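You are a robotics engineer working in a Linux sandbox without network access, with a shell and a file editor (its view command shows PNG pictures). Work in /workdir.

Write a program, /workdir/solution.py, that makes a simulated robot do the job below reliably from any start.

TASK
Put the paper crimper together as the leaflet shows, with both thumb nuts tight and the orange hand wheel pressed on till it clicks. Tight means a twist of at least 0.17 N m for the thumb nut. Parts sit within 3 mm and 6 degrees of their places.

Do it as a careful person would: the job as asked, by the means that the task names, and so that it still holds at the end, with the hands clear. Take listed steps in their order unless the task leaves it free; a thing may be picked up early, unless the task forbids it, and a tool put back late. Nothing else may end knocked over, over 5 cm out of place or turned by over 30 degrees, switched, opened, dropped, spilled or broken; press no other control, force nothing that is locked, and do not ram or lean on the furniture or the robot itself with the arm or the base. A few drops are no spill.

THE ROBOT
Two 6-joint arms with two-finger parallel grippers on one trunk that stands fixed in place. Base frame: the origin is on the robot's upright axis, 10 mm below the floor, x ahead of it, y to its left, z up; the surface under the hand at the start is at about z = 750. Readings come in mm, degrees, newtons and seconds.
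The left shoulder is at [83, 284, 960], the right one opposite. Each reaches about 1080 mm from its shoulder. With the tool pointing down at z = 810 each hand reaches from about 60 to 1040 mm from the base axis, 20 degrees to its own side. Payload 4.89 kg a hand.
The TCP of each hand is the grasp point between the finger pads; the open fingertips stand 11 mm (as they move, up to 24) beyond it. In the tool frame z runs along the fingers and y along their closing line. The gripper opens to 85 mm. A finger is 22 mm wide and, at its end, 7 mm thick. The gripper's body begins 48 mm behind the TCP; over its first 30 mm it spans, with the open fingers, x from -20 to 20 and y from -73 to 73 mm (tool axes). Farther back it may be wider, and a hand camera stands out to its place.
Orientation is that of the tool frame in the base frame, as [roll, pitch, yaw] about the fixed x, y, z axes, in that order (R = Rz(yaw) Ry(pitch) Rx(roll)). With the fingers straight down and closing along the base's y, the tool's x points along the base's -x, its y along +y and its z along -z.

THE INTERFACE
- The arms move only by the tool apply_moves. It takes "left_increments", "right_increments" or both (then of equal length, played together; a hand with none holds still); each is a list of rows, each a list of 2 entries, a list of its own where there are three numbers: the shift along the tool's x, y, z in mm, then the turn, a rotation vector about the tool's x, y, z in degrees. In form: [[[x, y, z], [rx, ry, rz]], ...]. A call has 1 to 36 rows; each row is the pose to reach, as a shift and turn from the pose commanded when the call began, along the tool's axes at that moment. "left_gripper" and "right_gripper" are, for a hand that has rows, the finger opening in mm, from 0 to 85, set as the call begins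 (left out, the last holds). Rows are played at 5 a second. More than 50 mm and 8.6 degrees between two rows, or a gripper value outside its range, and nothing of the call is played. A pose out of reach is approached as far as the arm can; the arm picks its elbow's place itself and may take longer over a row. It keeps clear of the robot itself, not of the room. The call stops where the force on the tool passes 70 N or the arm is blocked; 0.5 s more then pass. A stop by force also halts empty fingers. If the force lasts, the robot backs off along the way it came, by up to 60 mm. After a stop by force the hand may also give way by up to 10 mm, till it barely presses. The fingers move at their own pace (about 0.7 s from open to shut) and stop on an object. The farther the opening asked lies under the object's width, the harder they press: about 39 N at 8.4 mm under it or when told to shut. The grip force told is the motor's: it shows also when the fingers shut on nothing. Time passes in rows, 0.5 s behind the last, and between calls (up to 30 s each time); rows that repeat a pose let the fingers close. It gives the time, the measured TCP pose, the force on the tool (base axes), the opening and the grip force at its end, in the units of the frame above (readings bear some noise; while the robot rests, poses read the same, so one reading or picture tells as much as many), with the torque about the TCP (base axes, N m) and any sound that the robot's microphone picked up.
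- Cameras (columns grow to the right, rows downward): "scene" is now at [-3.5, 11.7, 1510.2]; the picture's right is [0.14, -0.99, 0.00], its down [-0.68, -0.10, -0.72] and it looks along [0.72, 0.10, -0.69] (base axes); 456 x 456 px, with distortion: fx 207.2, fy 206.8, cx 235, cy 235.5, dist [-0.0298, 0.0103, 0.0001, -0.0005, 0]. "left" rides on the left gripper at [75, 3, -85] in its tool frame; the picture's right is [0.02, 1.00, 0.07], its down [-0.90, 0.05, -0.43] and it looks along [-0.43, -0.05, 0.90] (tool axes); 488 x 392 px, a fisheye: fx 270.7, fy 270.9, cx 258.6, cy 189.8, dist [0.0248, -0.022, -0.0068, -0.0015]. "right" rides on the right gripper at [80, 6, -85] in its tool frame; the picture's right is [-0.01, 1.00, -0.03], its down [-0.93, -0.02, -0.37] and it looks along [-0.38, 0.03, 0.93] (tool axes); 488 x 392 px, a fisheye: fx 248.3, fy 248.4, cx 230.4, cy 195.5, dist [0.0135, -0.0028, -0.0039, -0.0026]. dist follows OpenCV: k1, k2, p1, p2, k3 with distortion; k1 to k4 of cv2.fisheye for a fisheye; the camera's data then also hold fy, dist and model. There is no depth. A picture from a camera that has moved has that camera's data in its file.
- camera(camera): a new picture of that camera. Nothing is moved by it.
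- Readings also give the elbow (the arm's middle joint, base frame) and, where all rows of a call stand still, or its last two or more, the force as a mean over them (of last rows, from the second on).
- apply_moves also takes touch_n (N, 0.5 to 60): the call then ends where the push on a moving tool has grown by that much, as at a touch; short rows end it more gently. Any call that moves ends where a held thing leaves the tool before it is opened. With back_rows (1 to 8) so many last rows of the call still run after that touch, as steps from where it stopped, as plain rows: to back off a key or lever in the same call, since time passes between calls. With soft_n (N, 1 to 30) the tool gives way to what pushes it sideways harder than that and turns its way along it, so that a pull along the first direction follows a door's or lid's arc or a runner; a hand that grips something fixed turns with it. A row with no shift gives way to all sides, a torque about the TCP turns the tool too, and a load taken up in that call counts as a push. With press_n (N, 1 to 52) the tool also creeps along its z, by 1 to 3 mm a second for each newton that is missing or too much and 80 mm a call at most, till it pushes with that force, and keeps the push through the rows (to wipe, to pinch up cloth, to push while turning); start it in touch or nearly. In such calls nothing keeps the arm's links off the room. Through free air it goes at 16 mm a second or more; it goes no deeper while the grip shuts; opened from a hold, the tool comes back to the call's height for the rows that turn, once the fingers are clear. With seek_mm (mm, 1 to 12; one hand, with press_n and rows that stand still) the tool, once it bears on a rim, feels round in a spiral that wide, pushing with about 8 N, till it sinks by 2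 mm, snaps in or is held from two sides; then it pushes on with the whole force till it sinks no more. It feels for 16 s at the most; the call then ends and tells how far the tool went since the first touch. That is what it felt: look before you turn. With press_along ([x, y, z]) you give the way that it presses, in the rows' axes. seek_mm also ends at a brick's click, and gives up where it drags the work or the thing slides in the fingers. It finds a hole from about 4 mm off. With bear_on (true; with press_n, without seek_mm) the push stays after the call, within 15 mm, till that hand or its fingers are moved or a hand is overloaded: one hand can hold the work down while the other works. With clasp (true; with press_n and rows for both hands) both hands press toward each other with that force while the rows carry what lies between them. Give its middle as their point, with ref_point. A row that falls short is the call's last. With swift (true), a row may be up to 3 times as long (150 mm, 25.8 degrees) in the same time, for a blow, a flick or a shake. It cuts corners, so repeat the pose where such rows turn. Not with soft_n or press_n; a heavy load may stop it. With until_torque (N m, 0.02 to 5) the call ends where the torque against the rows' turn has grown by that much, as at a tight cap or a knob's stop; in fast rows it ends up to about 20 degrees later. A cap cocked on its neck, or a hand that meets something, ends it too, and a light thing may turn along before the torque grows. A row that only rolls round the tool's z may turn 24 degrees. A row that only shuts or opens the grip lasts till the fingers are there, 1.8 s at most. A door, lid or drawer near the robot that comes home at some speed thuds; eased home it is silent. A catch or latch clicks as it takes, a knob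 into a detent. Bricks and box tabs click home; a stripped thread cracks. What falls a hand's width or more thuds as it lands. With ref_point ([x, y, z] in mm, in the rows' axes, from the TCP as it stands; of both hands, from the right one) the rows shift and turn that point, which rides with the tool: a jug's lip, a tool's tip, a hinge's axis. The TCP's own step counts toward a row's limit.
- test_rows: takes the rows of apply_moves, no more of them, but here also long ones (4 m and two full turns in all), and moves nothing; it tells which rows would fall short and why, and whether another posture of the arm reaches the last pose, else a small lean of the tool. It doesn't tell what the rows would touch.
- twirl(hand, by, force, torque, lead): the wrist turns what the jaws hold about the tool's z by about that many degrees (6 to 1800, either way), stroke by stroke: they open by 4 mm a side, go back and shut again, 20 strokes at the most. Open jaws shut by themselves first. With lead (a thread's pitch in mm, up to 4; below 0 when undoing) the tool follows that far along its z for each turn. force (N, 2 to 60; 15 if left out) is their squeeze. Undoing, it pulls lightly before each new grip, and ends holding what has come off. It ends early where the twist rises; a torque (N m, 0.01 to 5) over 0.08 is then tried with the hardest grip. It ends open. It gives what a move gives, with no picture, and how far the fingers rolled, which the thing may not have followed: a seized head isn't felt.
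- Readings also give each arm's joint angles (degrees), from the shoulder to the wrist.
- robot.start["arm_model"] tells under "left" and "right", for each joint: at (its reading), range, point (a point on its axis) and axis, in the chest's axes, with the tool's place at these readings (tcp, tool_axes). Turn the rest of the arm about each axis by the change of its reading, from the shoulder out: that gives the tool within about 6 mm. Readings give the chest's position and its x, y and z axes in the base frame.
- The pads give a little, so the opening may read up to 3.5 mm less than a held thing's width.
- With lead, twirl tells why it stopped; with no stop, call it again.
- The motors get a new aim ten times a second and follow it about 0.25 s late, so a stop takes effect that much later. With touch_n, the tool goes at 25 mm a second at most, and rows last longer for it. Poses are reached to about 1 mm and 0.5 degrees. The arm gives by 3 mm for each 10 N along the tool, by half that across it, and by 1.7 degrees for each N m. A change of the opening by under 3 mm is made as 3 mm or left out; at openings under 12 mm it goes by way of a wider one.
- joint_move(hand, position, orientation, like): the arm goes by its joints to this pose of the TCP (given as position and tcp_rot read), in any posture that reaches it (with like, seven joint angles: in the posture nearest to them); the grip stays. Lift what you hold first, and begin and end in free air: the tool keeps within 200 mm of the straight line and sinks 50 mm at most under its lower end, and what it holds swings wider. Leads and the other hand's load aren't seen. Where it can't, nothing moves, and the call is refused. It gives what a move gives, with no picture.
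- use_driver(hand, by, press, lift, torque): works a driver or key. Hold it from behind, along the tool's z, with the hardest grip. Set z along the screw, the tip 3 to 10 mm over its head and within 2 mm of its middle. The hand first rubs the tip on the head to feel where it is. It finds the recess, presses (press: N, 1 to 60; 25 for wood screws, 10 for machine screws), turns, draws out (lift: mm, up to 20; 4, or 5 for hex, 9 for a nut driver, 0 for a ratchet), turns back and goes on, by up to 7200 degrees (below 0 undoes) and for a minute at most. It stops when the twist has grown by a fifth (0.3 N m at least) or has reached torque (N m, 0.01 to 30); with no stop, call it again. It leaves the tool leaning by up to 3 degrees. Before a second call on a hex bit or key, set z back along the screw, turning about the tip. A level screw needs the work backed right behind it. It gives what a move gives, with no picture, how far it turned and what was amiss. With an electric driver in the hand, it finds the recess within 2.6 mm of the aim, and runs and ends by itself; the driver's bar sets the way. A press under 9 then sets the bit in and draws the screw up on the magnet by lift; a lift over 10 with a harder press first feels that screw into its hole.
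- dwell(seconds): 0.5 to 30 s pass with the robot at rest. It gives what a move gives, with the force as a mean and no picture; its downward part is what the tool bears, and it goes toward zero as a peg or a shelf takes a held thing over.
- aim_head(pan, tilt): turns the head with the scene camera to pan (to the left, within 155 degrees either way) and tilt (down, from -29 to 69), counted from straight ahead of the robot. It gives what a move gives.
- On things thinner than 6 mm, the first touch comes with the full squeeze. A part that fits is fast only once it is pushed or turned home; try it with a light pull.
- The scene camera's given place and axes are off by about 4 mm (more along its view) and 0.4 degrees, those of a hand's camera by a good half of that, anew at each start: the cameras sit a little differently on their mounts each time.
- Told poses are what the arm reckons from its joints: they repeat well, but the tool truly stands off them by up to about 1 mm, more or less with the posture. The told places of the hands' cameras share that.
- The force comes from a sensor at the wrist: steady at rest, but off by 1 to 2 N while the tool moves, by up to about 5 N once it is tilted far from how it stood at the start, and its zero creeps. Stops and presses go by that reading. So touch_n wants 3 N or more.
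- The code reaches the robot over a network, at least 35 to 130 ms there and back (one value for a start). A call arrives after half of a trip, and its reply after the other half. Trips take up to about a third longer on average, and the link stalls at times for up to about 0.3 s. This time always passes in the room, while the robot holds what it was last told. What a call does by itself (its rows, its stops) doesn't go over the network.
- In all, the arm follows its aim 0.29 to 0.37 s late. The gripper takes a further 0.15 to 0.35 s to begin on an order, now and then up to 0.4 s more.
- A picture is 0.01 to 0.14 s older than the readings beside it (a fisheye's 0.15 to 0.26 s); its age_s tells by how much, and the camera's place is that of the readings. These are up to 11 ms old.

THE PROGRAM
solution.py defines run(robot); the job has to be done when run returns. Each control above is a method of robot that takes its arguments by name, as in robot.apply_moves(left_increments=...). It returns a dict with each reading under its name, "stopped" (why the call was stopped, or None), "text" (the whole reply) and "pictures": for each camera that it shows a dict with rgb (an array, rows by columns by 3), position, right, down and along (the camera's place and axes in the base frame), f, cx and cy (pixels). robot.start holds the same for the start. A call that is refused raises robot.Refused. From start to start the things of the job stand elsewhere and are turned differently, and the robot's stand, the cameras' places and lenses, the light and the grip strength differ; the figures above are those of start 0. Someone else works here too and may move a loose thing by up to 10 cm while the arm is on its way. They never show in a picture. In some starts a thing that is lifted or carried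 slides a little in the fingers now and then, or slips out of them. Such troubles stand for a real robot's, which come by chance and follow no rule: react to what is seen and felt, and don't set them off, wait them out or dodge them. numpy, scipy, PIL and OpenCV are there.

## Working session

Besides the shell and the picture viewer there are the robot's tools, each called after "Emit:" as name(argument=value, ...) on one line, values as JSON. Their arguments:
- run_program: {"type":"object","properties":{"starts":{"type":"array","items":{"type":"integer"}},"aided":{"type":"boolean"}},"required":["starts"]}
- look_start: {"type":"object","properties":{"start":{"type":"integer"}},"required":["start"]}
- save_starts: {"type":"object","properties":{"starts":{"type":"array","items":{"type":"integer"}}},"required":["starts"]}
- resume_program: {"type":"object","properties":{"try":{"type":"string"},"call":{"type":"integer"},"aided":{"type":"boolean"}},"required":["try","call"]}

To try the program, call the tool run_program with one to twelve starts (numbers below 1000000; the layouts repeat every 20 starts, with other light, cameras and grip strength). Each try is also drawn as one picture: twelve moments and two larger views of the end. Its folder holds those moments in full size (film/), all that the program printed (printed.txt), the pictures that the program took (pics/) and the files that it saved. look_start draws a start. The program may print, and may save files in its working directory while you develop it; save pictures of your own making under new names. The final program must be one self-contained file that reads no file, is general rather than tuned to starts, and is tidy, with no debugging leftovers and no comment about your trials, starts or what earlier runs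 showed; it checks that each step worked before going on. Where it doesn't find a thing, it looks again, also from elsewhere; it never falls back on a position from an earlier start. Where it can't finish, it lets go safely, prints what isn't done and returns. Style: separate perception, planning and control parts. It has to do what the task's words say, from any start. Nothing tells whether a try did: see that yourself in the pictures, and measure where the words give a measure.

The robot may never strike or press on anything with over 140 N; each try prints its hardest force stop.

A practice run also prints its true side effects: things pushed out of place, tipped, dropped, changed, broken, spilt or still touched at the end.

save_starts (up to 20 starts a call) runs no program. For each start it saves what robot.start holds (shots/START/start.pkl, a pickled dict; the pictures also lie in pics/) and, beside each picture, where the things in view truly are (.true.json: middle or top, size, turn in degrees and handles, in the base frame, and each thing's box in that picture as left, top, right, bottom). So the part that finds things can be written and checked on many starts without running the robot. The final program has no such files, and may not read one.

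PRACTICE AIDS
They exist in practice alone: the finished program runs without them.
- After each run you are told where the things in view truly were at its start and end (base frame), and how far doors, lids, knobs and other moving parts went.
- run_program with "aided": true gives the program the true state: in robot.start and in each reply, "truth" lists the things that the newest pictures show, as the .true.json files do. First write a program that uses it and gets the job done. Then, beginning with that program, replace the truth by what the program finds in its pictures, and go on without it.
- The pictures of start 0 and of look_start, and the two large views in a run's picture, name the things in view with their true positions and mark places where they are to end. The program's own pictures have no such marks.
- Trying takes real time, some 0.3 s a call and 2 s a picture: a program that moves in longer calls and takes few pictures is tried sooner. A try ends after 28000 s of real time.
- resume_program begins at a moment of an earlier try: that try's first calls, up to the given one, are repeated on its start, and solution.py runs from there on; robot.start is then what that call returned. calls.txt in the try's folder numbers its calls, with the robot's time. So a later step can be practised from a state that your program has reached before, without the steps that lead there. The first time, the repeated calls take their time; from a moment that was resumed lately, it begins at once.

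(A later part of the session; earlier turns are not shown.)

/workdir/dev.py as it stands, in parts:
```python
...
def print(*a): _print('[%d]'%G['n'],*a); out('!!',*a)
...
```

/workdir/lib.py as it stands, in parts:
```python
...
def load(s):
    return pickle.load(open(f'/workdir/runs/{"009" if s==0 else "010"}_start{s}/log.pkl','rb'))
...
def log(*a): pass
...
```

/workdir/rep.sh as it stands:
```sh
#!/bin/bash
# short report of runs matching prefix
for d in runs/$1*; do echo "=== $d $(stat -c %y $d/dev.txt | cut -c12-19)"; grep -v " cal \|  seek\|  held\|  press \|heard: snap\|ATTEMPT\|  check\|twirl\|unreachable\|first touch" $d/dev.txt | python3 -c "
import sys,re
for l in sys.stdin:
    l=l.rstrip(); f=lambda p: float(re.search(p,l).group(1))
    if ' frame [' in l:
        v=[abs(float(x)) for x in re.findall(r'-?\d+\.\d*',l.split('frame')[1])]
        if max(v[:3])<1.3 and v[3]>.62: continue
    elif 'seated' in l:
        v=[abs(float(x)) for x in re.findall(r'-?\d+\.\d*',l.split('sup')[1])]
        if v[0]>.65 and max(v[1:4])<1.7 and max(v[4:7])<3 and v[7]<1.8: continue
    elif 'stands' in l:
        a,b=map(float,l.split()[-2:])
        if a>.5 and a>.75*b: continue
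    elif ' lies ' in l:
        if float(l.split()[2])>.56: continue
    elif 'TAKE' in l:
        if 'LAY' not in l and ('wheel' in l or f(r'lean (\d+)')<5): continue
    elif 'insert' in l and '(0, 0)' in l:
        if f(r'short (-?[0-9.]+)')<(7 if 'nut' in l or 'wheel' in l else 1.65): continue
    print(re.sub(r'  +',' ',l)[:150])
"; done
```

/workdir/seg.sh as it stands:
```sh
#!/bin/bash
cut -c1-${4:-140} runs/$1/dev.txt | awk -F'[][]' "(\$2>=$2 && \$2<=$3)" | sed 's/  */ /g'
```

Emit:
run_program(starts=[7,12,13,15,17,18], aided=true)

```text
start 7: the program ran to its end; ended at 1312 s after 586 calls; force stops 0; side effects: none; picture: runs/042_start7/film.png
truly, at the start (base frame, mm): brass bearing middle [457.0, 243.0, 757.0], turned 120.0 degrees; brass bearing middle [388.0, -97.0, 757.0], turned 105.0 degrees; white bearing middle [374.0, 85.0, 762.0], turned -112.0 degrees; white bearing middle [602.0, -28.0, 762.0], turned 14.0 degrees; black bearing middle [579.0, 89.0, 758.0], turned 3.0 degrees; black bearing middle [342.0, -20.0, 758.0], turned -102.0 degrees; long roller middle [524.0, 215.0, 763.0], turned 10.0 degrees; short roller middle [628.0, 189.0, 762.0], turned -145.0 degrees; crimper bridge middle [606.0, -269.0, 761.0], turned -81.0 degrees; feed plate middle [506.0, -213.0, 763.0], turned 111.0 degrees; hand wheel middle [533.0, -276.0, 760.0], turned -62.0 degrees; thumb nut middle [611.0, -130.0, 757.0], turned 62.0 degrees; thumb nut middle [407.0, -326.0, 757.0], turned 11.0 degrees; leaflet middle [781.0, 40.0, 871.0], turned -86.0 degrees; crimper frame middle [520.0, -26.0, 799.0], turned -91.0 degrees; blue project board middle [495.0, -25.0, 753.0], turned -91.0 degrees
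truly, at the end (base frame, mm): brass bearing middle [535.0, 34.0, 783.0], turned 89.0 degrees; white bearing middle [535.0, 33.0, 802.0], turned -91.0 degrees; white bearing middle [533.0, -86.0, 802.0], turned -91.0 degrees; black bearing middle [533.0, -85.0, 821.0], turned 89.0 degrees; long roller middle [534.0, -35.0, 789.0], turned -1.0 degrees; crimper bridge middle [534.0, -26.0, 834.0], turned 88.0 degrees; feed plate middle [487.0, -25.0, 801.0], turned -92.0 degrees; hand wheel middle [532.0, -110.0, 789.0], turned 179.0 degrees; thumb nut middle [553.0, 33.0, 845.0], turned 142.0 degrees; thumb nut middle [515.0, -85.0, 844.0], turned 86.0 degrees; crimper frame middle [520.0, -25.0, 799.0], turned -91.0 degrees; blue project board middle [495.0, -25.0, 753.0], turned -91.0 degrees
[277] black bearing: the left hand was stopped: stopped in row 8 (left hand): the held thing left the tool; the commanded pose is now the measured one
[342] black bearing: it has slid in the fingers

start 12: the program ran to its end; ended at 1413 s after 626 calls; force stops 0; side effects: none; picture: runs/042_start12/film.png
truly, at the start (base frame, mm): brass bearing middle [512.0, 317.0, 755.0], turned 28.0 degrees; brass bearing middle [686.0, 46.0, 755.0], turned 143.0 degrees; white bearing middle [560.0, 247.0, 760.0], turned -68.0 degrees; white bearing middle [511.0, 56.0, 760.0], turned -75.0 degrees; black bearing middle [604.0, -90.0, 756.0], turned 123.0 degrees; black bearing middle [431.0, -66.0, 756.0], turned -123.0 degrees; long roller middle [609.0, 245.0, 764.0], turned 3.0 degrees; short roller middle [677.0, 257.0, 764.0], turned -177.0 degrees; crimper bridge middle [710.0, -188.0, 759.0], turned 121.0 degrees; feed plate middle [594.0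, -162.0, 761.0], turned 67.0 degrees; hand wheel middle [694.0, -66.0, 758.0], turned 12.0 degrees; thumb nut middle [553.0, 127.0, 755.0], turned -97.0 degrees; thumb nut middle [457.0, -231.0, 755.0], turned -112.0 degrees; crimper frame middle [604.0, 28.0, 797.0], turned -87.0 degrees; blue project board middle [579.0, 27.0, 751.0], turned -87.0 degrees; leaflet middle [879.0, -22.0, 869.0], turned -85.0 degrees
truly, at the end (base frame, mm): brass bearing middle [615.0, 87.0, 781.0], turned 93.0 degrees; white bearing middle [615.0, 87.0, 799.0], turned -87.0 degrees; white bearing middle [621.0, -30.0, 799.0], turned -87.0 degrees; black bearing middle [621.0, -29.0, 819.0], turned 93.0 degrees; long roller middle [618.0, 20.0, 787.0], turned 3.0 degrees; crimper bridge middle [618.0, 29.0, 831.0], turned -87.0 degrees; feed plate middle [572.0, 27.0, 799.0], turned 93.0 degrees; hand wheel middle [622.0, -54.0, 787.0], turned -177.0 degrees; thumb nut middle [632.0, 88.0, 841.0], turned 165.0 degrees; thumb nut middle [604.0, -30.0, 841.0], turned -83.0 degrees; crimper frame middle [604.0, 28.0, 797.0], turned -87.0 degrees; blue project board middle [579.0, 27.0, 751.0], turned -87.0 degrees
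[213] white bearing: it has slid in the fingers
[483] thumb nut: it is not where it was
[565] hand wheel: it has slid in the fingers

start 13: the program ran to its end; ended at 1385 s after 625 calls; force stops 0; side effects: none; picture: runs/042_start13/film.png
truly, at the start (base frame, mm): brass bearing middle [505.0, 8.0, 764.0], turned 127.0 degrees; brass bearing middle [582.0, 218.0, 764.0], turned 73.0 degrees; white bearing middle [742.0, 20.0, 768.0], turned -22.0 degrees; white bearing middle [484.0, -157.0, 768.0], turned -33.0 degrees; black bearing middle [562.0, 272.0, 764.0], turned 44.0 degrees; black bearing middle [465.0, 66.0, 764.0], turned 162.0 degrees; long roller middle [659.0, 227.0, 772.0], turned -1.0 degrees; short roller middle [727.0, 234.0, 772.0], turned 179.0 degrees; crimper bridge middle [705.0, -221.0, 767.0], turned 70.0 degrees; feed plate middle [628.0, -191.0, 769.0], turned -82.0 degrees; hand wheel middle [467.0, -205.0, 766.0], turned -160.0 degrees; thumb nut middle [548.0, -155.0, 764.0], turned 27.0 degrees; thumb nut middle [536.0, -56.0, 764.0], turned -68.0 degrees; crimper frame middle [639.0, 11.0, 805.0], turned -91.0 degrees; blue project board middle [613.0, 11.0, 759.0], turned -91.0 degrees
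truly, at the end (base frame, mm): brass bearing middle [655.0, 70.0, 789.0], turned 89.0 degrees; white bearing middle [655.0, 70.0, 807.0], turned -91.0 degrees; white bearing middle [653.0, -47.0, 807.0], turned -91.0 degrees; black bearing middle [653.0, -47.0, 827.0], turned -91.0 degrees; long roller middle [654.0, 3.0, 795.0], turned -1.0 degrees; crimper bridge middle [655.0, 12.0, 839.0], turned 89.0 degrees; feed plate middle [609.0, 12.0, 807.0], turned -91.0 degrees; hand wheel middle [653.0, -71.0, 795.0], turned 179.0 degrees; thumb nut middle [672.0, 70.0, 850.0], turned 27.0 degrees; thumb nut middle [635.0, -46.0, 850.0], turned -66.0 degrees; crimper frame middle [640.0, 12.0, 805.0], turned -91.0 degrees; blue project board middle [614.0, 11.0, 759.0], turned -91.0 degrees
[212] white bearing: it does not go into its seat
[315] short roller: it has slid in the fingers

start 15: the program ran to its end; ended at 1290 s after 563 calls; force stops 0; side effects: none; picture: runs/042_start15/film.png
truly, at the start (base frame, mm): brass bearing middle [366.0, 210.0, 757.0], turned 162.0 degrees; brass bearing middle [461.0, -5.0, 757.0], turned 45.0 degrees; white bearing middle [640.0, 8.0, 762.0], turned -140.0 degrees; white bearing middle [471.0, 235.0, 762.0], turned 130.0 degrees; black bearing middle [430.0, 135.0, 758.0], turned 145.0 degrees; black bearing middle [487.0, -147.0, 758.0], turned 159.0 degrees; long roller middle [546.0, 200.0, 766.0], turned 6.0 degrees; short roller middle [613.0, 214.0, 766.0], turned -174.0 degrees; crimper bridge middle [654.0, -239.0, 761.0], turned -82.0 degrees; feed plate middle [557.0, -204.0, 763.0], turned -87.0 degrees; hand wheel middle [488.0, -248.0, 760.0], turned -80.0 degrees; thumb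 nut middle [427.0, -273.0, 757.0], turned -140.0 degrees; thumb nut middle [431.0, -166.0, 757.0], turned 14.0 degrees; crimper frame middle [550.0, -18.0, 799.0], turned -84.0 degrees; blue project board middle [524.0, -20.0, 753.0], turned -84.0 degrees; leaflet middle [819.0, 57.0, 871.0], turned -78.0 degrees
truly, at the end (base frame, mm): brass bearing middle [559.0, 42.0, 783.0], turned 96.0 degrees; white bearing middle [571.0, -75.0, 801.0], turned -84.0 degrees; white bearing middle [559.0, 42.0, 801.0], turned 96.0 degrees; black bearing middle [571.0, -75.0, 821.0], turned 96.0 degrees; long roller middle [566.0, -25.0, 789.0], turned 6.0 degrees; crimper bridge middle [565.0, -15.0, 833.0], turned 96.0 degrees; feed plate middle [519.0, -21.0, 801.0], turned -83.0 degrees; hand wheel middle [574.0, -99.0, 789.0], turned -174.0 degrees; thumb nut middle [553.0, -76.0, 844.0], turned -5.0 degrees; thumb nut middle [576.0, 44.0, 844.0], turned 167.0 degrees; crimper frame middle [551.0, -17.0, 799.0], turned -84.0 degrees; blue project board middle [525.0, -20.0, 753.0], turned -84.0 degrees
[378] thumb nut: it is not between the fingers
[384] thumb nut: it is not where it was

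start 17: the program ran to its end; ended at 731 s after 373 calls; force stops 0; side effects: none; picture: runs/042_start17/film.png
truly, at the start (base frame, mm): brass bearing middle [624.0, 293.0, 760.0], turned -172.0 degrees; brass bearing middle [550.0, 65.0, 760.0], turned -24.0 degrees; white bearing middle [622.0, 110.0, 765.0], turned -31.0 degrees; white bearing middle [769.0, 112.0, 765.0], turned 43.0 degrees; black bearing middle [583.0, 219.0, 761.0], turned 106.0 degrees; black bearing middle [518.0, 140.0, 761.0], turned -102.0 degrees; long roller middle [672.0, 212.0, 764.0], turned 13.0 degrees; short roller middle [767.0, 217.0, 769.0], turned 178.0 degrees; crimper bridge middle [746.0, -202.0, 764.0], turned 103.0 degrees; feed plate middle [659.0, -174.0, 765.0], turned -95.0 degrees; hand wheel middle [608.0, -263.0, 763.0], turned 10.0 degrees; thumb nut middle [522.0, -206.0, 760.0], turned 165.0 degrees; thumb nut middle [759.0, -74.0, 760.0], turned -9.0 degrees; crimper frame middle [676.0, 4.0, 800.0], turned -92.0 degrees; blue project board middle [651.0, 5.0, 756.0], turned -92.0 degrees
truly, at the end (base frame, mm): brass bearing middle [691.0, 60.0, 785.0], turned -92.0 degrees; brass bearing middle [534.0, 7.0, 760.0], turned -122.0 degrees; white bearing middle [622.0, 110.0, 765.0], turned -31.0 degrees; white bearing middle [769.0, 112.0, 765.0], turned 43.0 degrees; black bearing middle [583.0, 219.0, 761.0], turned 106.0 degrees; black bearing middle [518.0, 140.0, 761.0], turned -102.0 degrees; long roller middle [672.0, 212.0, 764.0], turned 13.0 degrees; short roller middle [767.0, 217.0, 769.0], turned 178.0 degrees; crimper bridge middle [746.0, -202.0, 764.0], turned 103.0 degrees; feed plate middle [639.0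, 5.0, 802.0], turned -92.0 degrees; hand wheel middle [608.0, -263.0, 763.0], turned 10.0 degrees; thumb nut middle [522.0, -206.0, 760.0], turned 165.0 degrees; thumb nut middle [760.0, -74.0, 760.0], turned -9.0 degrees; crimper frame middle [676.0, 4.0, 800.0], turned -93.0 degrees; blue project board middle [651.0, 5.0, 756.0], turned -92.0 degrees
[66] feed plate: it has slid in the fingers
[149] brass bearing: it does not go into its seat
[195] brass bearing: the feed plate is not seen in its seat
[254] feed plate: none is to be seen
[313] feed plate: none is to be seen
[372] feed plate: none is to be seen
[372] Not finished: the feed plate could not be fitted. Still to be fitted: feed plate, brass bearing, long roller, white bearing, white bearing, short roller, black bearing, black bearing, bridge, thumb nut, thumb nut, hand wheel.

start 18: the program ran to its end; ended at 1455 s after 683 calls; force stops 0; side effects: none; picture: runs/042_start18/film.png
truly, at the start (base frame, mm): brass bearing middle [431.0, 104.0, 751.0], turned -160.0 degrees; brass bearing middle [465.0, 167.0, 751.0], turned 96.0 degrees; white bearing middle [375.0, 156.0, 756.0], turned -11.0 degrees; white bearing middle [488.0, -101.0, 756.0], turned 99.0 degrees; black bearing middle [448.0, 323.0, 752.0], turned -34.0 degrees; black bearing middle [379.0, 90.0, 752.0], turned -85.0 degrees; long roller middle [540.0, 283.0, 755.0], turned 42.0 degrees; short roller middle [604.0, 297.0, 759.0], turned -174.0 degrees; crimper bridge middle [647.0, -149.0, 755.0], turned -58.0 degrees; feed plate middle [547.0, -108.0, 756.0], turned 80.0 degrees; hand wheel middle [529.0, -204.0, 754.0], turned 135.0 degrees; thumb nut middle [387.0, 29.0, 751.0], turned -133.0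 degrees; thumb nut middle [452.0, -20.0, 751.0], turned 57.0 degrees; leaflet middle [827.0, 96.0, 866.0], turned -77.0 degrees; crimper frame middle [545.0, 76.0, 791.0], turned -84.0 degrees; blue project board middle [521.0, 73.0, 747.0], turned -84.0 degrees
truly, at the end (base frame, mm): brass bearing middle [553.0, 132.0, 775.0], turned -85.0 degrees; white bearing middle [553.0, 132.0, 793.0], turned 95.0 degrees; white bearing middle [564.0, 21.0, 793.0], turned 95.0 degrees; black bearing middle [553.0, 132.0, 811.0], turned -84.0 degrees; black bearing middle [563.0, 21.0, 811.0], turned -84.0 degrees; long roller middle [559.0, 69.0, 781.0], turned 5.0 degrees; short roller middle [558.0, 77.0, 804.0], turned -174.0 degrees; crimper bridge middle [558.0, 77.0, 823.0], turned 96.0 degrees; feed plate middle [514.0, 72.0, 792.0], turned 96.0 degrees; hand wheel middle [566.0, -2.0, 781.0], turned 5.0 degrees; thumb nut middle [569.0, 134.0, 833.0], turned 122.0 degrees; thumb nut middle [547.0, 20.0, 833.0], turned -70.0 degrees; crimper frame middle [545.0, 76.0, 791.0], turned -84.0 degrees; blue project board middle [521.0, 73.0, 747.0], turned -84.0 degrees
[183] white bearing: it is not between the fingers
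[188] white bearing: it is not where it was
[241] white bearing: it does not go into its seat
[321] white bearing: it does not go into its seat
```

```bash
cd /workdir && ./rep.sh 042 | cut -c1-140 | head -120
```

```text
=== runs/042_start12 19:27:41
[80] seated feed plate sup 0.70 [-0.1 -0.3 1.8] [ 0.6 -1.6 -0.4] 2.8
[97] TAKE brass bearing left [685.6 46.4 755.1] lean 0 hold [ 0. 0. 18.4] open 43 w 29.3/29.2 err [0.2 0.1 0.2] LAY
[189] insert long roller wiggle short -1.2 [-0.9 1.3 4.8]
[213] !! white bearing: it has slid in the fingers
[229] bed white bearing [ 0. 0. -1.9] [ 0. -1.1 -0. ] 2.2
[307] insert short roller wiggle short -1.2 [-0.6 1.9 4.3]
[349] bed thumb nut [0. 0. 3.1] [-2. 1.7 0. ] 3.6
[349] bed thumb nut [0. 0. 3.1] [-2. 1.8 0. ] 3.6
[373] seated feed plate sup 0.68 [-0.1 -0.2 2.1] [ 0.4 -2.1 -0.5] 3.4
[408] seated feed plate sup 0.68 [-0.3 -0.5 1.8] [ 0.2 -1.7 -0.2] 2.8
[440] insert thumb nut (0, 0) short 10.3 [-0.3 -4.5 2.7]
[441] insert thumb nut seek short 6.3 [-0.2 -2.1 0.2]
[463] twist 88.50 [0.21, 0.26, 0.28, 0.25, 0.38] 31 32 [-2.6 -2. 12.3]
[471] seated feed plate sup 0.70 [-0.4 -0.9 2.1] [ 1. -1.7 -0.5] 3.2
[476] frame [-1.4 -0.4] 0.1 sup 0.75
[483] !! thumb nut: it is not where it was
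[540] twist 88.50 [0.1, 0.08, -0.0, -0.03, 0.12, 0.21, 0.28, 0.24, 0.28, 0.3] 22 37 [-3.1 1.1 10.5]
[565] !! hand wheel: it has slid in the fingers
[576] frame [1.5 0.7] -1.2 sup 0.66
[590] stands 0.49 0.58
[610] pressed 39.90 2.29
[620] seated feed plate sup 0.69 [ 0. -1.1 2. ] [ 0.8 -1.7 0.4] 3.0
[625] frame [-1.6 -0.3] 1.3 sup 0.75
=== runs/042_start13 19:27:24
[50] bed long roller [ 0. 0. -1.4] [-1.3 0. 0. ] 2.9
[50] bed feed plate [ 0. 0. -1.] [-6.2 0.9 0. ] 5.2
[55] bed feed plate [ 0. 0. -1.1] [-6.4 2.6 0. ] 5.8
[133] insert brass bearing (0, 0) short 50.8 [-1.1 -2.5 2. ]
[134] insert brass bearing seek short 0.4 [-0.1 0.1 1. ]
[146] bed long roller [ 0. 0. -2.7] [-1.5 0. 0. ] 4.6
[146] bed short roller [ 0. 0. -3.1] [-1.7 -0. 0. ] 5.1
[150] lies 0.50 0.44 0.08
[164] insert long roller wiggle short -0.9 [-1.7 1.9 4.4]
[171] seated long roller sup 0.64 [ 0.9 0.2 -0.8] [-0. -0.6 -0.3] 0.2
[200] insert white bearing (0, 0) short 2.4 [-0.6 0. 4.2]
[201] insert white bearing wiggle short 2.4 [-1.2 -0.6 6.7]
[210] insert white bearing (0, 0) short 2.3 [-0.5 -0.8 4.8]
[211] insert white bearing wiggle short 2.3 [-1. -0.7 6.5]
[212] !! white bearing: it does not go into its seat
[278] bed hand wheel [ 0. 0. -1.4] [ 0.4 2.7 -0. ] 2.3
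[308] bed short roller [ 0. 0. -1.8] [-1.2 0. 0. ] 3.2
[312] lies 0.49 0.26 0.20
[315] !! short roller: it has slid in the fingers
[349] insert short roller wiggle short -0.3 [-1.3 1.2 3.7]
[361] bed black bearing [ 0. 0. -1.7] [-0.6 1.8 0. ] 2.2
[380] insert black bearing (0, 0) short 13.2 [-0.6 0.1 2.2]
[381] insert black bearing seek short -0.2 [-0.2 0.7 0.6]
[473] insert thumb nut (0, 0) short 7.8 [-0.9 0.4 -1.1]
[500] twist 69.70 [0.12, 0.15, 0.2, 0.2, 0.23, 0.28, 0.32, 0.37] 31 33 [-3.2 -1.3 11.6]
[569] twist 70.00 [0.12, 0.17, 0.17, 0.23, 0.19, 0.14, 0.06, 0.1, 0.23, 0.24, 0.34, 0.3] 26 34 [-1.9 0.9 8.3]
[577] frame [-1.6 1.1] -0.3 sup 0.79
[592] stands 0.44 0.68
[614] pressed 16.14 1.90
=== runs/042_start15 19:23:06
[92] TAKE brass bearing left [460.9 -5.4 757.2] lean 0 hold [-4. 0. 19.] open 33 w 18.5/18.6 err [ 0.1 -0.1 0.1] LAY
[104] bed short roller [0. 0. 2.8] [ 0.2 0. -0. ] 3.0
[180] insert long roller wiggle short -0.9 [-0.9 1.2 4.8]
[272] insert short roller wiggle short -0.9 [-0.2 0.9 5. ]
[279] frame [-1.4 0.1] 0.1 sup 0.73
[378] lies 0.20 0.12 0.01
[378] !! thumb nut: it is not between the fingers
[384] !! thumb nut: it is not where it was
[438] twist 70.60 [0.14, 0.18, 0.23, 0.25, 0.29, 0.24, 0.43] 33 34 [-4.2 -1.9 12.7]
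[446] seated feed plate sup 0.76 [0.1 0.2 1.5] [-0. -1.9 0. ] 2.6
[501] twist 70.50 [0.16, 0.11, 0.3, 0.22, 0.26, 0.33] 36 37 [-2.7 -2. 11.3]
[509] frame [0.3 1.9] -0.1 sup 0.80
[524] stands 0.39 0.63
[552] pressed 40.39 2.05
[562] frame [1.3 0.2] -0.2 sup 0.77
=== runs/042_start17 18:59:11
[50] bed brass bearing [ 0. 0. -1.4] [-4.5 0.6 0. ] 2.7
[66] !! feed plate: it has slid in the fingers
[111] bed brass bearing [ 0. 0. -1.7] [-3.7 -1.3 0. ] 2.9
[135] insert brass bearing (0, 0) short 2.1 [-0.5 0. 3.4]
[136] insert brass bearing wiggle short 2.0 [ 0. -2.3 5.4]
[147] insert brass bearing (0, 0) short 1.8 [-0.2 0. 3.4]
[148] insert brass bearing wiggle short 1.8 [-1.5 1.9 5.7]
[149] !! brass bearing: it does not go into its seat
[166] bed long roller [0. 0. 4.] [ 0.6 0.1 -0. ] 4.8
[190] seated feed plate sup 0.32 [ 0.7 0.5 -0.5] [-0.1 -0.1 1.6] -0.5
[195] frame [-0.1 0. ] 0.1 sup 0.62
[195] seated feed plate sup 0.38 [ 0.6 -0.8 -0.8] [-0.6 0.9 0.3] -0.3
[195] !! brass bearing: the feed plate is not seen in its seat
[199] frame [ 0.2 -0.1] -0.0 sup 0.56
[199] at seat 0.37 [ 0.6 -0.9 -0.8]
[209] bed long roller [ 0. 0. -2.4] [-1. -0.3 -0. ] 3.6
[214] frame [-0.2 0.1] -0.1 sup 0.56
[214] at seat 0.31 [ 0.8 -0.9 -0.7]
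[229] frame [ 0.3 -0.1] 0.1 sup 0.57
[229] at seat 0.37 [ 0.6 -1.1 -1.2]
[239] bed long roller [ 0. 0. -2.5] [-0.1 -0. 0. ] 2.6
[239] bed short roller [0. 0. 1.1] [ 1.1 -0. 0. ] 2.4
[244] frame [-0.4 0.1] -0.1 sup 0.56
[244] at seat 0.33 [ 0.8 -1. -0.8]
[254] bed short roller [ 0. 0. -2.9] [-1.1 0. -0. ] 4.2
[254] !! feed plate: none is to be seen
[258] frame [0. 0.1] 0.0 sup 0.56
[258] at seat 0.32 [ 0.4 -1.1 0.9]
[273] frame [ 0.2 -0.3] 0.1 sup 0.55
[273] at seat 0.36 [ 0.6 -0.9 -0.8]
[283] bed long roller [ 0. 0. -2.5] [-0.5 -0.1 -0. ] 3.1
[288] frame [-0.2 0.3] -0.0 sup 0.56
[288] at seat 0.32 [ 0.2 -1.2 0.8]
[298] bed long roller [ 0. 0. -2.] [-2.1 -0.4 -0. ] 4.4
[298] bed short roller [ 0. 0. -2.6] [-1.3 0. -0. ] 4.1
[303] frame [ 0.2 -0.3] -0.0 sup 0.56
[303] at seat 0.39 [ 0.7 -1.1 -1.1]
[313] bed long roller [ 0. 0. -3.1] [-0.4 -0.1 -0. ] 3.5
[313] !! feed plate: none is to be seen
[317] frame [ 0.2 -0. ] 0.0 sup 0.56
[317] at seat 0.39 [ 0.6 -1. -1.1]
[327] bed long roller [ 0. 0. -2.1] [-0.6 -0.1 -0. ] 2.8
[332] frame [-0.4 0.4] -0.0 sup 0.56
[332] at seat 0.34 [ 0.2 -0.4 1.3]
[347] frame [ 0.4 -0.3] 0.0 sup 0.56
[347] at seat 0.38 [ 0.6 -1.1 -1. ]
[357] bed long roller [ 0. 0. -2.4] [0.4 0.1 0. ] 3.0
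[357] bed short roller [0. 0. 1.3] [ 0.9 -0. 0. ] 2.4
[362] frame [-0.3 0.2] -0.1 sup 0.57
```

```bash
cd /workdir && cat > t53.py <<'EOF'
from lib import *
import os
for d in sorted(glob.glob('runs/042*')+glob.glob('runs/031*')):
    D=pickle.load(open(d+'/log.pkl','rb')); v=D['views'][25]; T={t['name']:t for w in D['views'][:25] for t in w['truth']}
    st=v['state']; b=T['blue project board']; g=[cv2.cvtColor(w['pic']['rgb'],cv2.COLOR_RGB2GRAY).mean() for w in (D['views'][0],D['views'][9])]
    print(d[5:],'k %.4f true %.4f'%(st['scale'],b['size'][0]/660),'z %.1f'%st['frame'][2,3],b['foot_top_z'],T['crimper frame']['foot_top_z'],np.round(g),[np.round(h['mount_error'][:3,3],1) for h in st['hands']],st['hands'][0]['offset'].round(1))
EOF
python t53.py; cat t47.py; ./seg.sh 042_start17 55 195 130 | grep -v "stands\|ATTEMPT\|bed\|unreach"
```

```text
031_start10 k 0.9646 true 0.9652 z 748.6 [738.0, 766.0] [749.0, 845.0] [90. 94.] [array([-0.1,  1.4,  0.4]), array([0.2, 1.4, 4.1])] [-0.3 -0.2  0.2]
031_start11 k 0.9845 true 0.9833 z 757.8 [746.0, 775.0] [758.0, 856.0] [80. 93.] [array([-0.2,  0.1, -3. ]), array([ 0.1,  2.8, -0.7])] [ 0.4 -0.1  0.1]
031_start14 k 0.9635 true 0.9621 z 747.0 [736.0, 764.0] [748.0, 843.0] [86. 92.] [array([ 0.4,  1.6, -1.3]), array([ 1.4,  2.3, -0.2])] [ 0.2 -0.  -0. ]
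031_start16 k 0.9408 true 0.9424 z 743.1 [732.0, 759.0] [743.0, 837.0] [ 86. 125.] [array([ 0.4,  0.4, -4.3]), array([ 1. , -0.8,  0.6])] [ 0.2 -0.3  0.2]
031_start19 k 0.9248 true 0.9258 z 749.6 [739.0, 766.0] [750.0, 842.0] [92. 88.] [array([-2.9,  3.1, -2.9]), array([ 1.3, -0.4,  1. ])] [ 0.4 -0.3 -0.3]
031_start8 k 0.9650 true 0.9652 z 743.8 [732.0, 760.0] [744.0, 840.0] [84. 99.] [array([-0.6, -2.3, -1.2]), array([ 1.1, -0.1,  0.6])] [-0.4  0.1 -0.4]
042_start12 k 0.9720 true 0.9742 z 748.3 [737.0, 765.0] [748.0, 845.0] [89. 95.] [array([-2.3,  0.3, -2.8]), array([ 0.3, -0.1, -3.8])] [0.7 0.2 0.5]
042_start13 k 0.9750 true 0.9742 z 756.6 [745.0, 773.0] [757.0, 854.0] [77. 88.] [array([-0.1,  1.2,  1.4]), array([1.3, 1.1, 2.2])] [-0.2  0.  -0.3]
042_start15 k 0.9776 true 0.9773 z 750.3 [739.0, 767.0] [750.0, 848.0] [71. 81.] [array([-0. ,  2.2, -5.5]), array([0.9, 1.5, 1.7])] [ 0.2 -0.1  0.2]
042_start17 k 0.9426 true 0.9409 z 753.4 [742.0, 770.0] [754.0, 847.0] [104. 103.] [array([ 0.3,  2.7, -1.4]), array([-0.7, -1.2,  1.8])] [0.1 0.2 0.1]
042_start18 k 0.9276 true 0.9273 z 744.3 [733.0, 760.0] [745.0, 837.0] [92. 96.] [array([ 2.5,  1. , -1.7]), array([2.5, 0.3, 2.5])] [-0.2 -0.1  0. ]
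042_start7 k 0.9866 true 0.9879 z 750.2 [738.0, 767.0] [750.0, 848.0] [98. 99.] [array([1.6, 3. , 2.4]), array([-0.2, -1. ,  1.1])] [0.4 0.2 0.4]
from lib import *
D=loadrun(sys.argv[1]); a,b=map(int,sys.argv[2:4])
ims=[]
for v in D['views']:
    if a<=v['n']<=b:
        print(v['n'],[(t['name'],t['centre'],t['size'],t['yaw'],t['tilt']) for t in v['truth'] if 'plate' in t['name'] or 'frame' in t['name']])
        B=mkbench(v['state'])
        ims.append(draw(mkview(v),[],carry(B.frame,(0,-20,40)),w=(190,150),ppm=3))
ims=ims[-4:]
cv2.imwrite('o.png',np.vstack([np.hstack(ims[:2]),np.hstack(ims[2:])])[...,::-1])
[60] lies 0.74 0.39 0.21
[62] TAKE feed plate right [ 659.2 -174.2 765.1] lean 0 hold [ 0. 0. 16.1] open 46 w 32.1/32.0 err [ 0.6 0.2 -0.5] 
[63] held feed plate [-0.6 -0. -0. ] [-0. -0.1 0.1] sup 0.74 w 32.1
[66] held feed plate [0.8 0.2 0. ] [ 0. 0.2 -0.2] sup 0.53 w 32.1
[66] !! feed plate: it has slid in the fingers
[77] frame [-0. 0.1] -0.0 sup 0.72
[85] lies 0.71 0.42 0.17
[87] TAKE feed plate right [529.2 -87.8 758.5] lean 0 hold [ 0. 0. 20.1] open 46 w 32.1/32.0 err [-0.6 -0.4 -0.5] 
[88] held feed plate [-0.5 0.1 -0. ] [-0. -0.1 0. ] sup 0.70 w 32.1
[91] held feed plate [ 0.1 -0. 0. ] [-0. 0. -0.1] sup 0.76 w 32.1
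[93] held feed plate [ 0.2 -0.1 0. ] [-0. 0.2 -0.1] sup 0.74 w 32.1
[98] insert feed plate (0, 0) short -0.3 [-0.4 -0.6 2.9]
[105] frame [0.2 0. ] 0.1 sup 0.71
[105] seated feed plate sup 0.70 [ 0.5 -0.5 -0.7] [0.7 0.7 0.2] -0.2
[116] lies 0.70 0.34 0.11
[118] TAKE brass bearing left [550. 64.9 761.7] lean 4 hold [ 0. 0. 19.1] open 32 w 18.1/17.9 err [-0.2 -0.8 0.1] 
[119] held brass bearing [-0.5 0.4 0. ] [ 0. 0. -0.] sup 0.65 w 18.1
[122] held brass bearing [-0.6 -0.3 0. ] [ 0. -0. -0.1] sup 0.67 w 18.1
[124] held brass bearing [-0.2 -0.5 0. ] [ 0. -0. -0.1] sup 0.64 w 18.1
[135] insert brass bearing (0, 0) short 2.1 [-0.5 0. 3.4]
[136] insert brass bearing wiggle short 2.0 [ 0. -2.3 5.4]
[138] held brass bearing [-0.1 -0.5 0. ] [ 0. -0. -0.1] sup 0.64 w 18.1
[147] insert brass bearing (0, 0) short 1.8 [-0.2 0. 3.4]
[148] insert brass bearing wiggle short 1.8 [-1.5 1.9 5.7]
[149] !! brass bearing: it does not go into its seat
[161] frame [-0.2 0.3] -0.5 sup 0.63
[166] check long roller [669.4 218.9 764.2] sup 0.69 0.58 [ 0.9 -2.7 -4. ] [-0.6 -0.1 -0. ]
[170] lies 0.84 0.79 0.10
[172] TAKE brass bearing left [624.7 292.9 759.9] lean 0 hold [ 0. 0. 21.1] open 32 w 18.1/17.9 err [-0.1 -0.6 -0.5] 
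[173] held brass bearing [-1.1 -0.3 0. ] [-0. -0.1 -0. ] sup 0.86 w 18.1
[176] held brass bearing [0.4 0.2 0. ] [0. 0.1 0. ] sup 0.78 w 18.1
[178] held brass bearing [0.2 0.1 0. ] [ 0. 0. -0.] sup 0.82 w 18.1
[183] insert brass bearing (0, 0) short -0.2 [-0.3 -0.2 3.7]
[190] frame [0.2 0. ] -0.0 sup 0.63
[190] seated feed plate sup 0.32 [ 0.7 0.5 -0.5] [-0.1 -0.1 1.6] -0.5
[190] seated brass bearing sup 0.79 [ 0.3 -0.2 -0.2] [0.4 1. 0.2] -0.0
[195] frame [-0.1 0. ] 0.1 sup 0.62
[195] seated feed plate sup 0.38 [ 0.6 -0.8 -0.8] [-0.6 0.9 0.3] -0.3
[195] !! brass bearing: the feed plate is not seen in its seat
```

```bash
cd /workdir && ls && wc -l src/*.py dev.py
```

```text
cal
cam.py
dev.py
ik.py
last.sh
lib.py
mk.py
mkx.py
mont.py
o.png
o1.txt
o2.txt
old
pics
rep.sh
runs
seg.sh
shots
solution.py
src
src_025
start0
t20.py
t21.py
t22.py
t23.py
t24.py
t25.py
t26.py
t27.py
t28.py
t29.py
t30.py
t31.py
t32.py
t33.py
t40.py
t41.py
t42.py
t43.py
t44.py
t45.py
t46.py
t47.py
t48.py
t49.py
t50.py
t51.py
t52.py
t53.py
v
x1.py
x_a.py
x_collect.py
xb.py
xl.py
  251 src/00_head.py
  162 src/10_kit.py
  262 src/20_vision.py
  310 src/30_bench.py
  203 src/40_planning.py
  184 src/50_control.py
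  493 src/60_job.py
   73 dev.py
 1938 total
```

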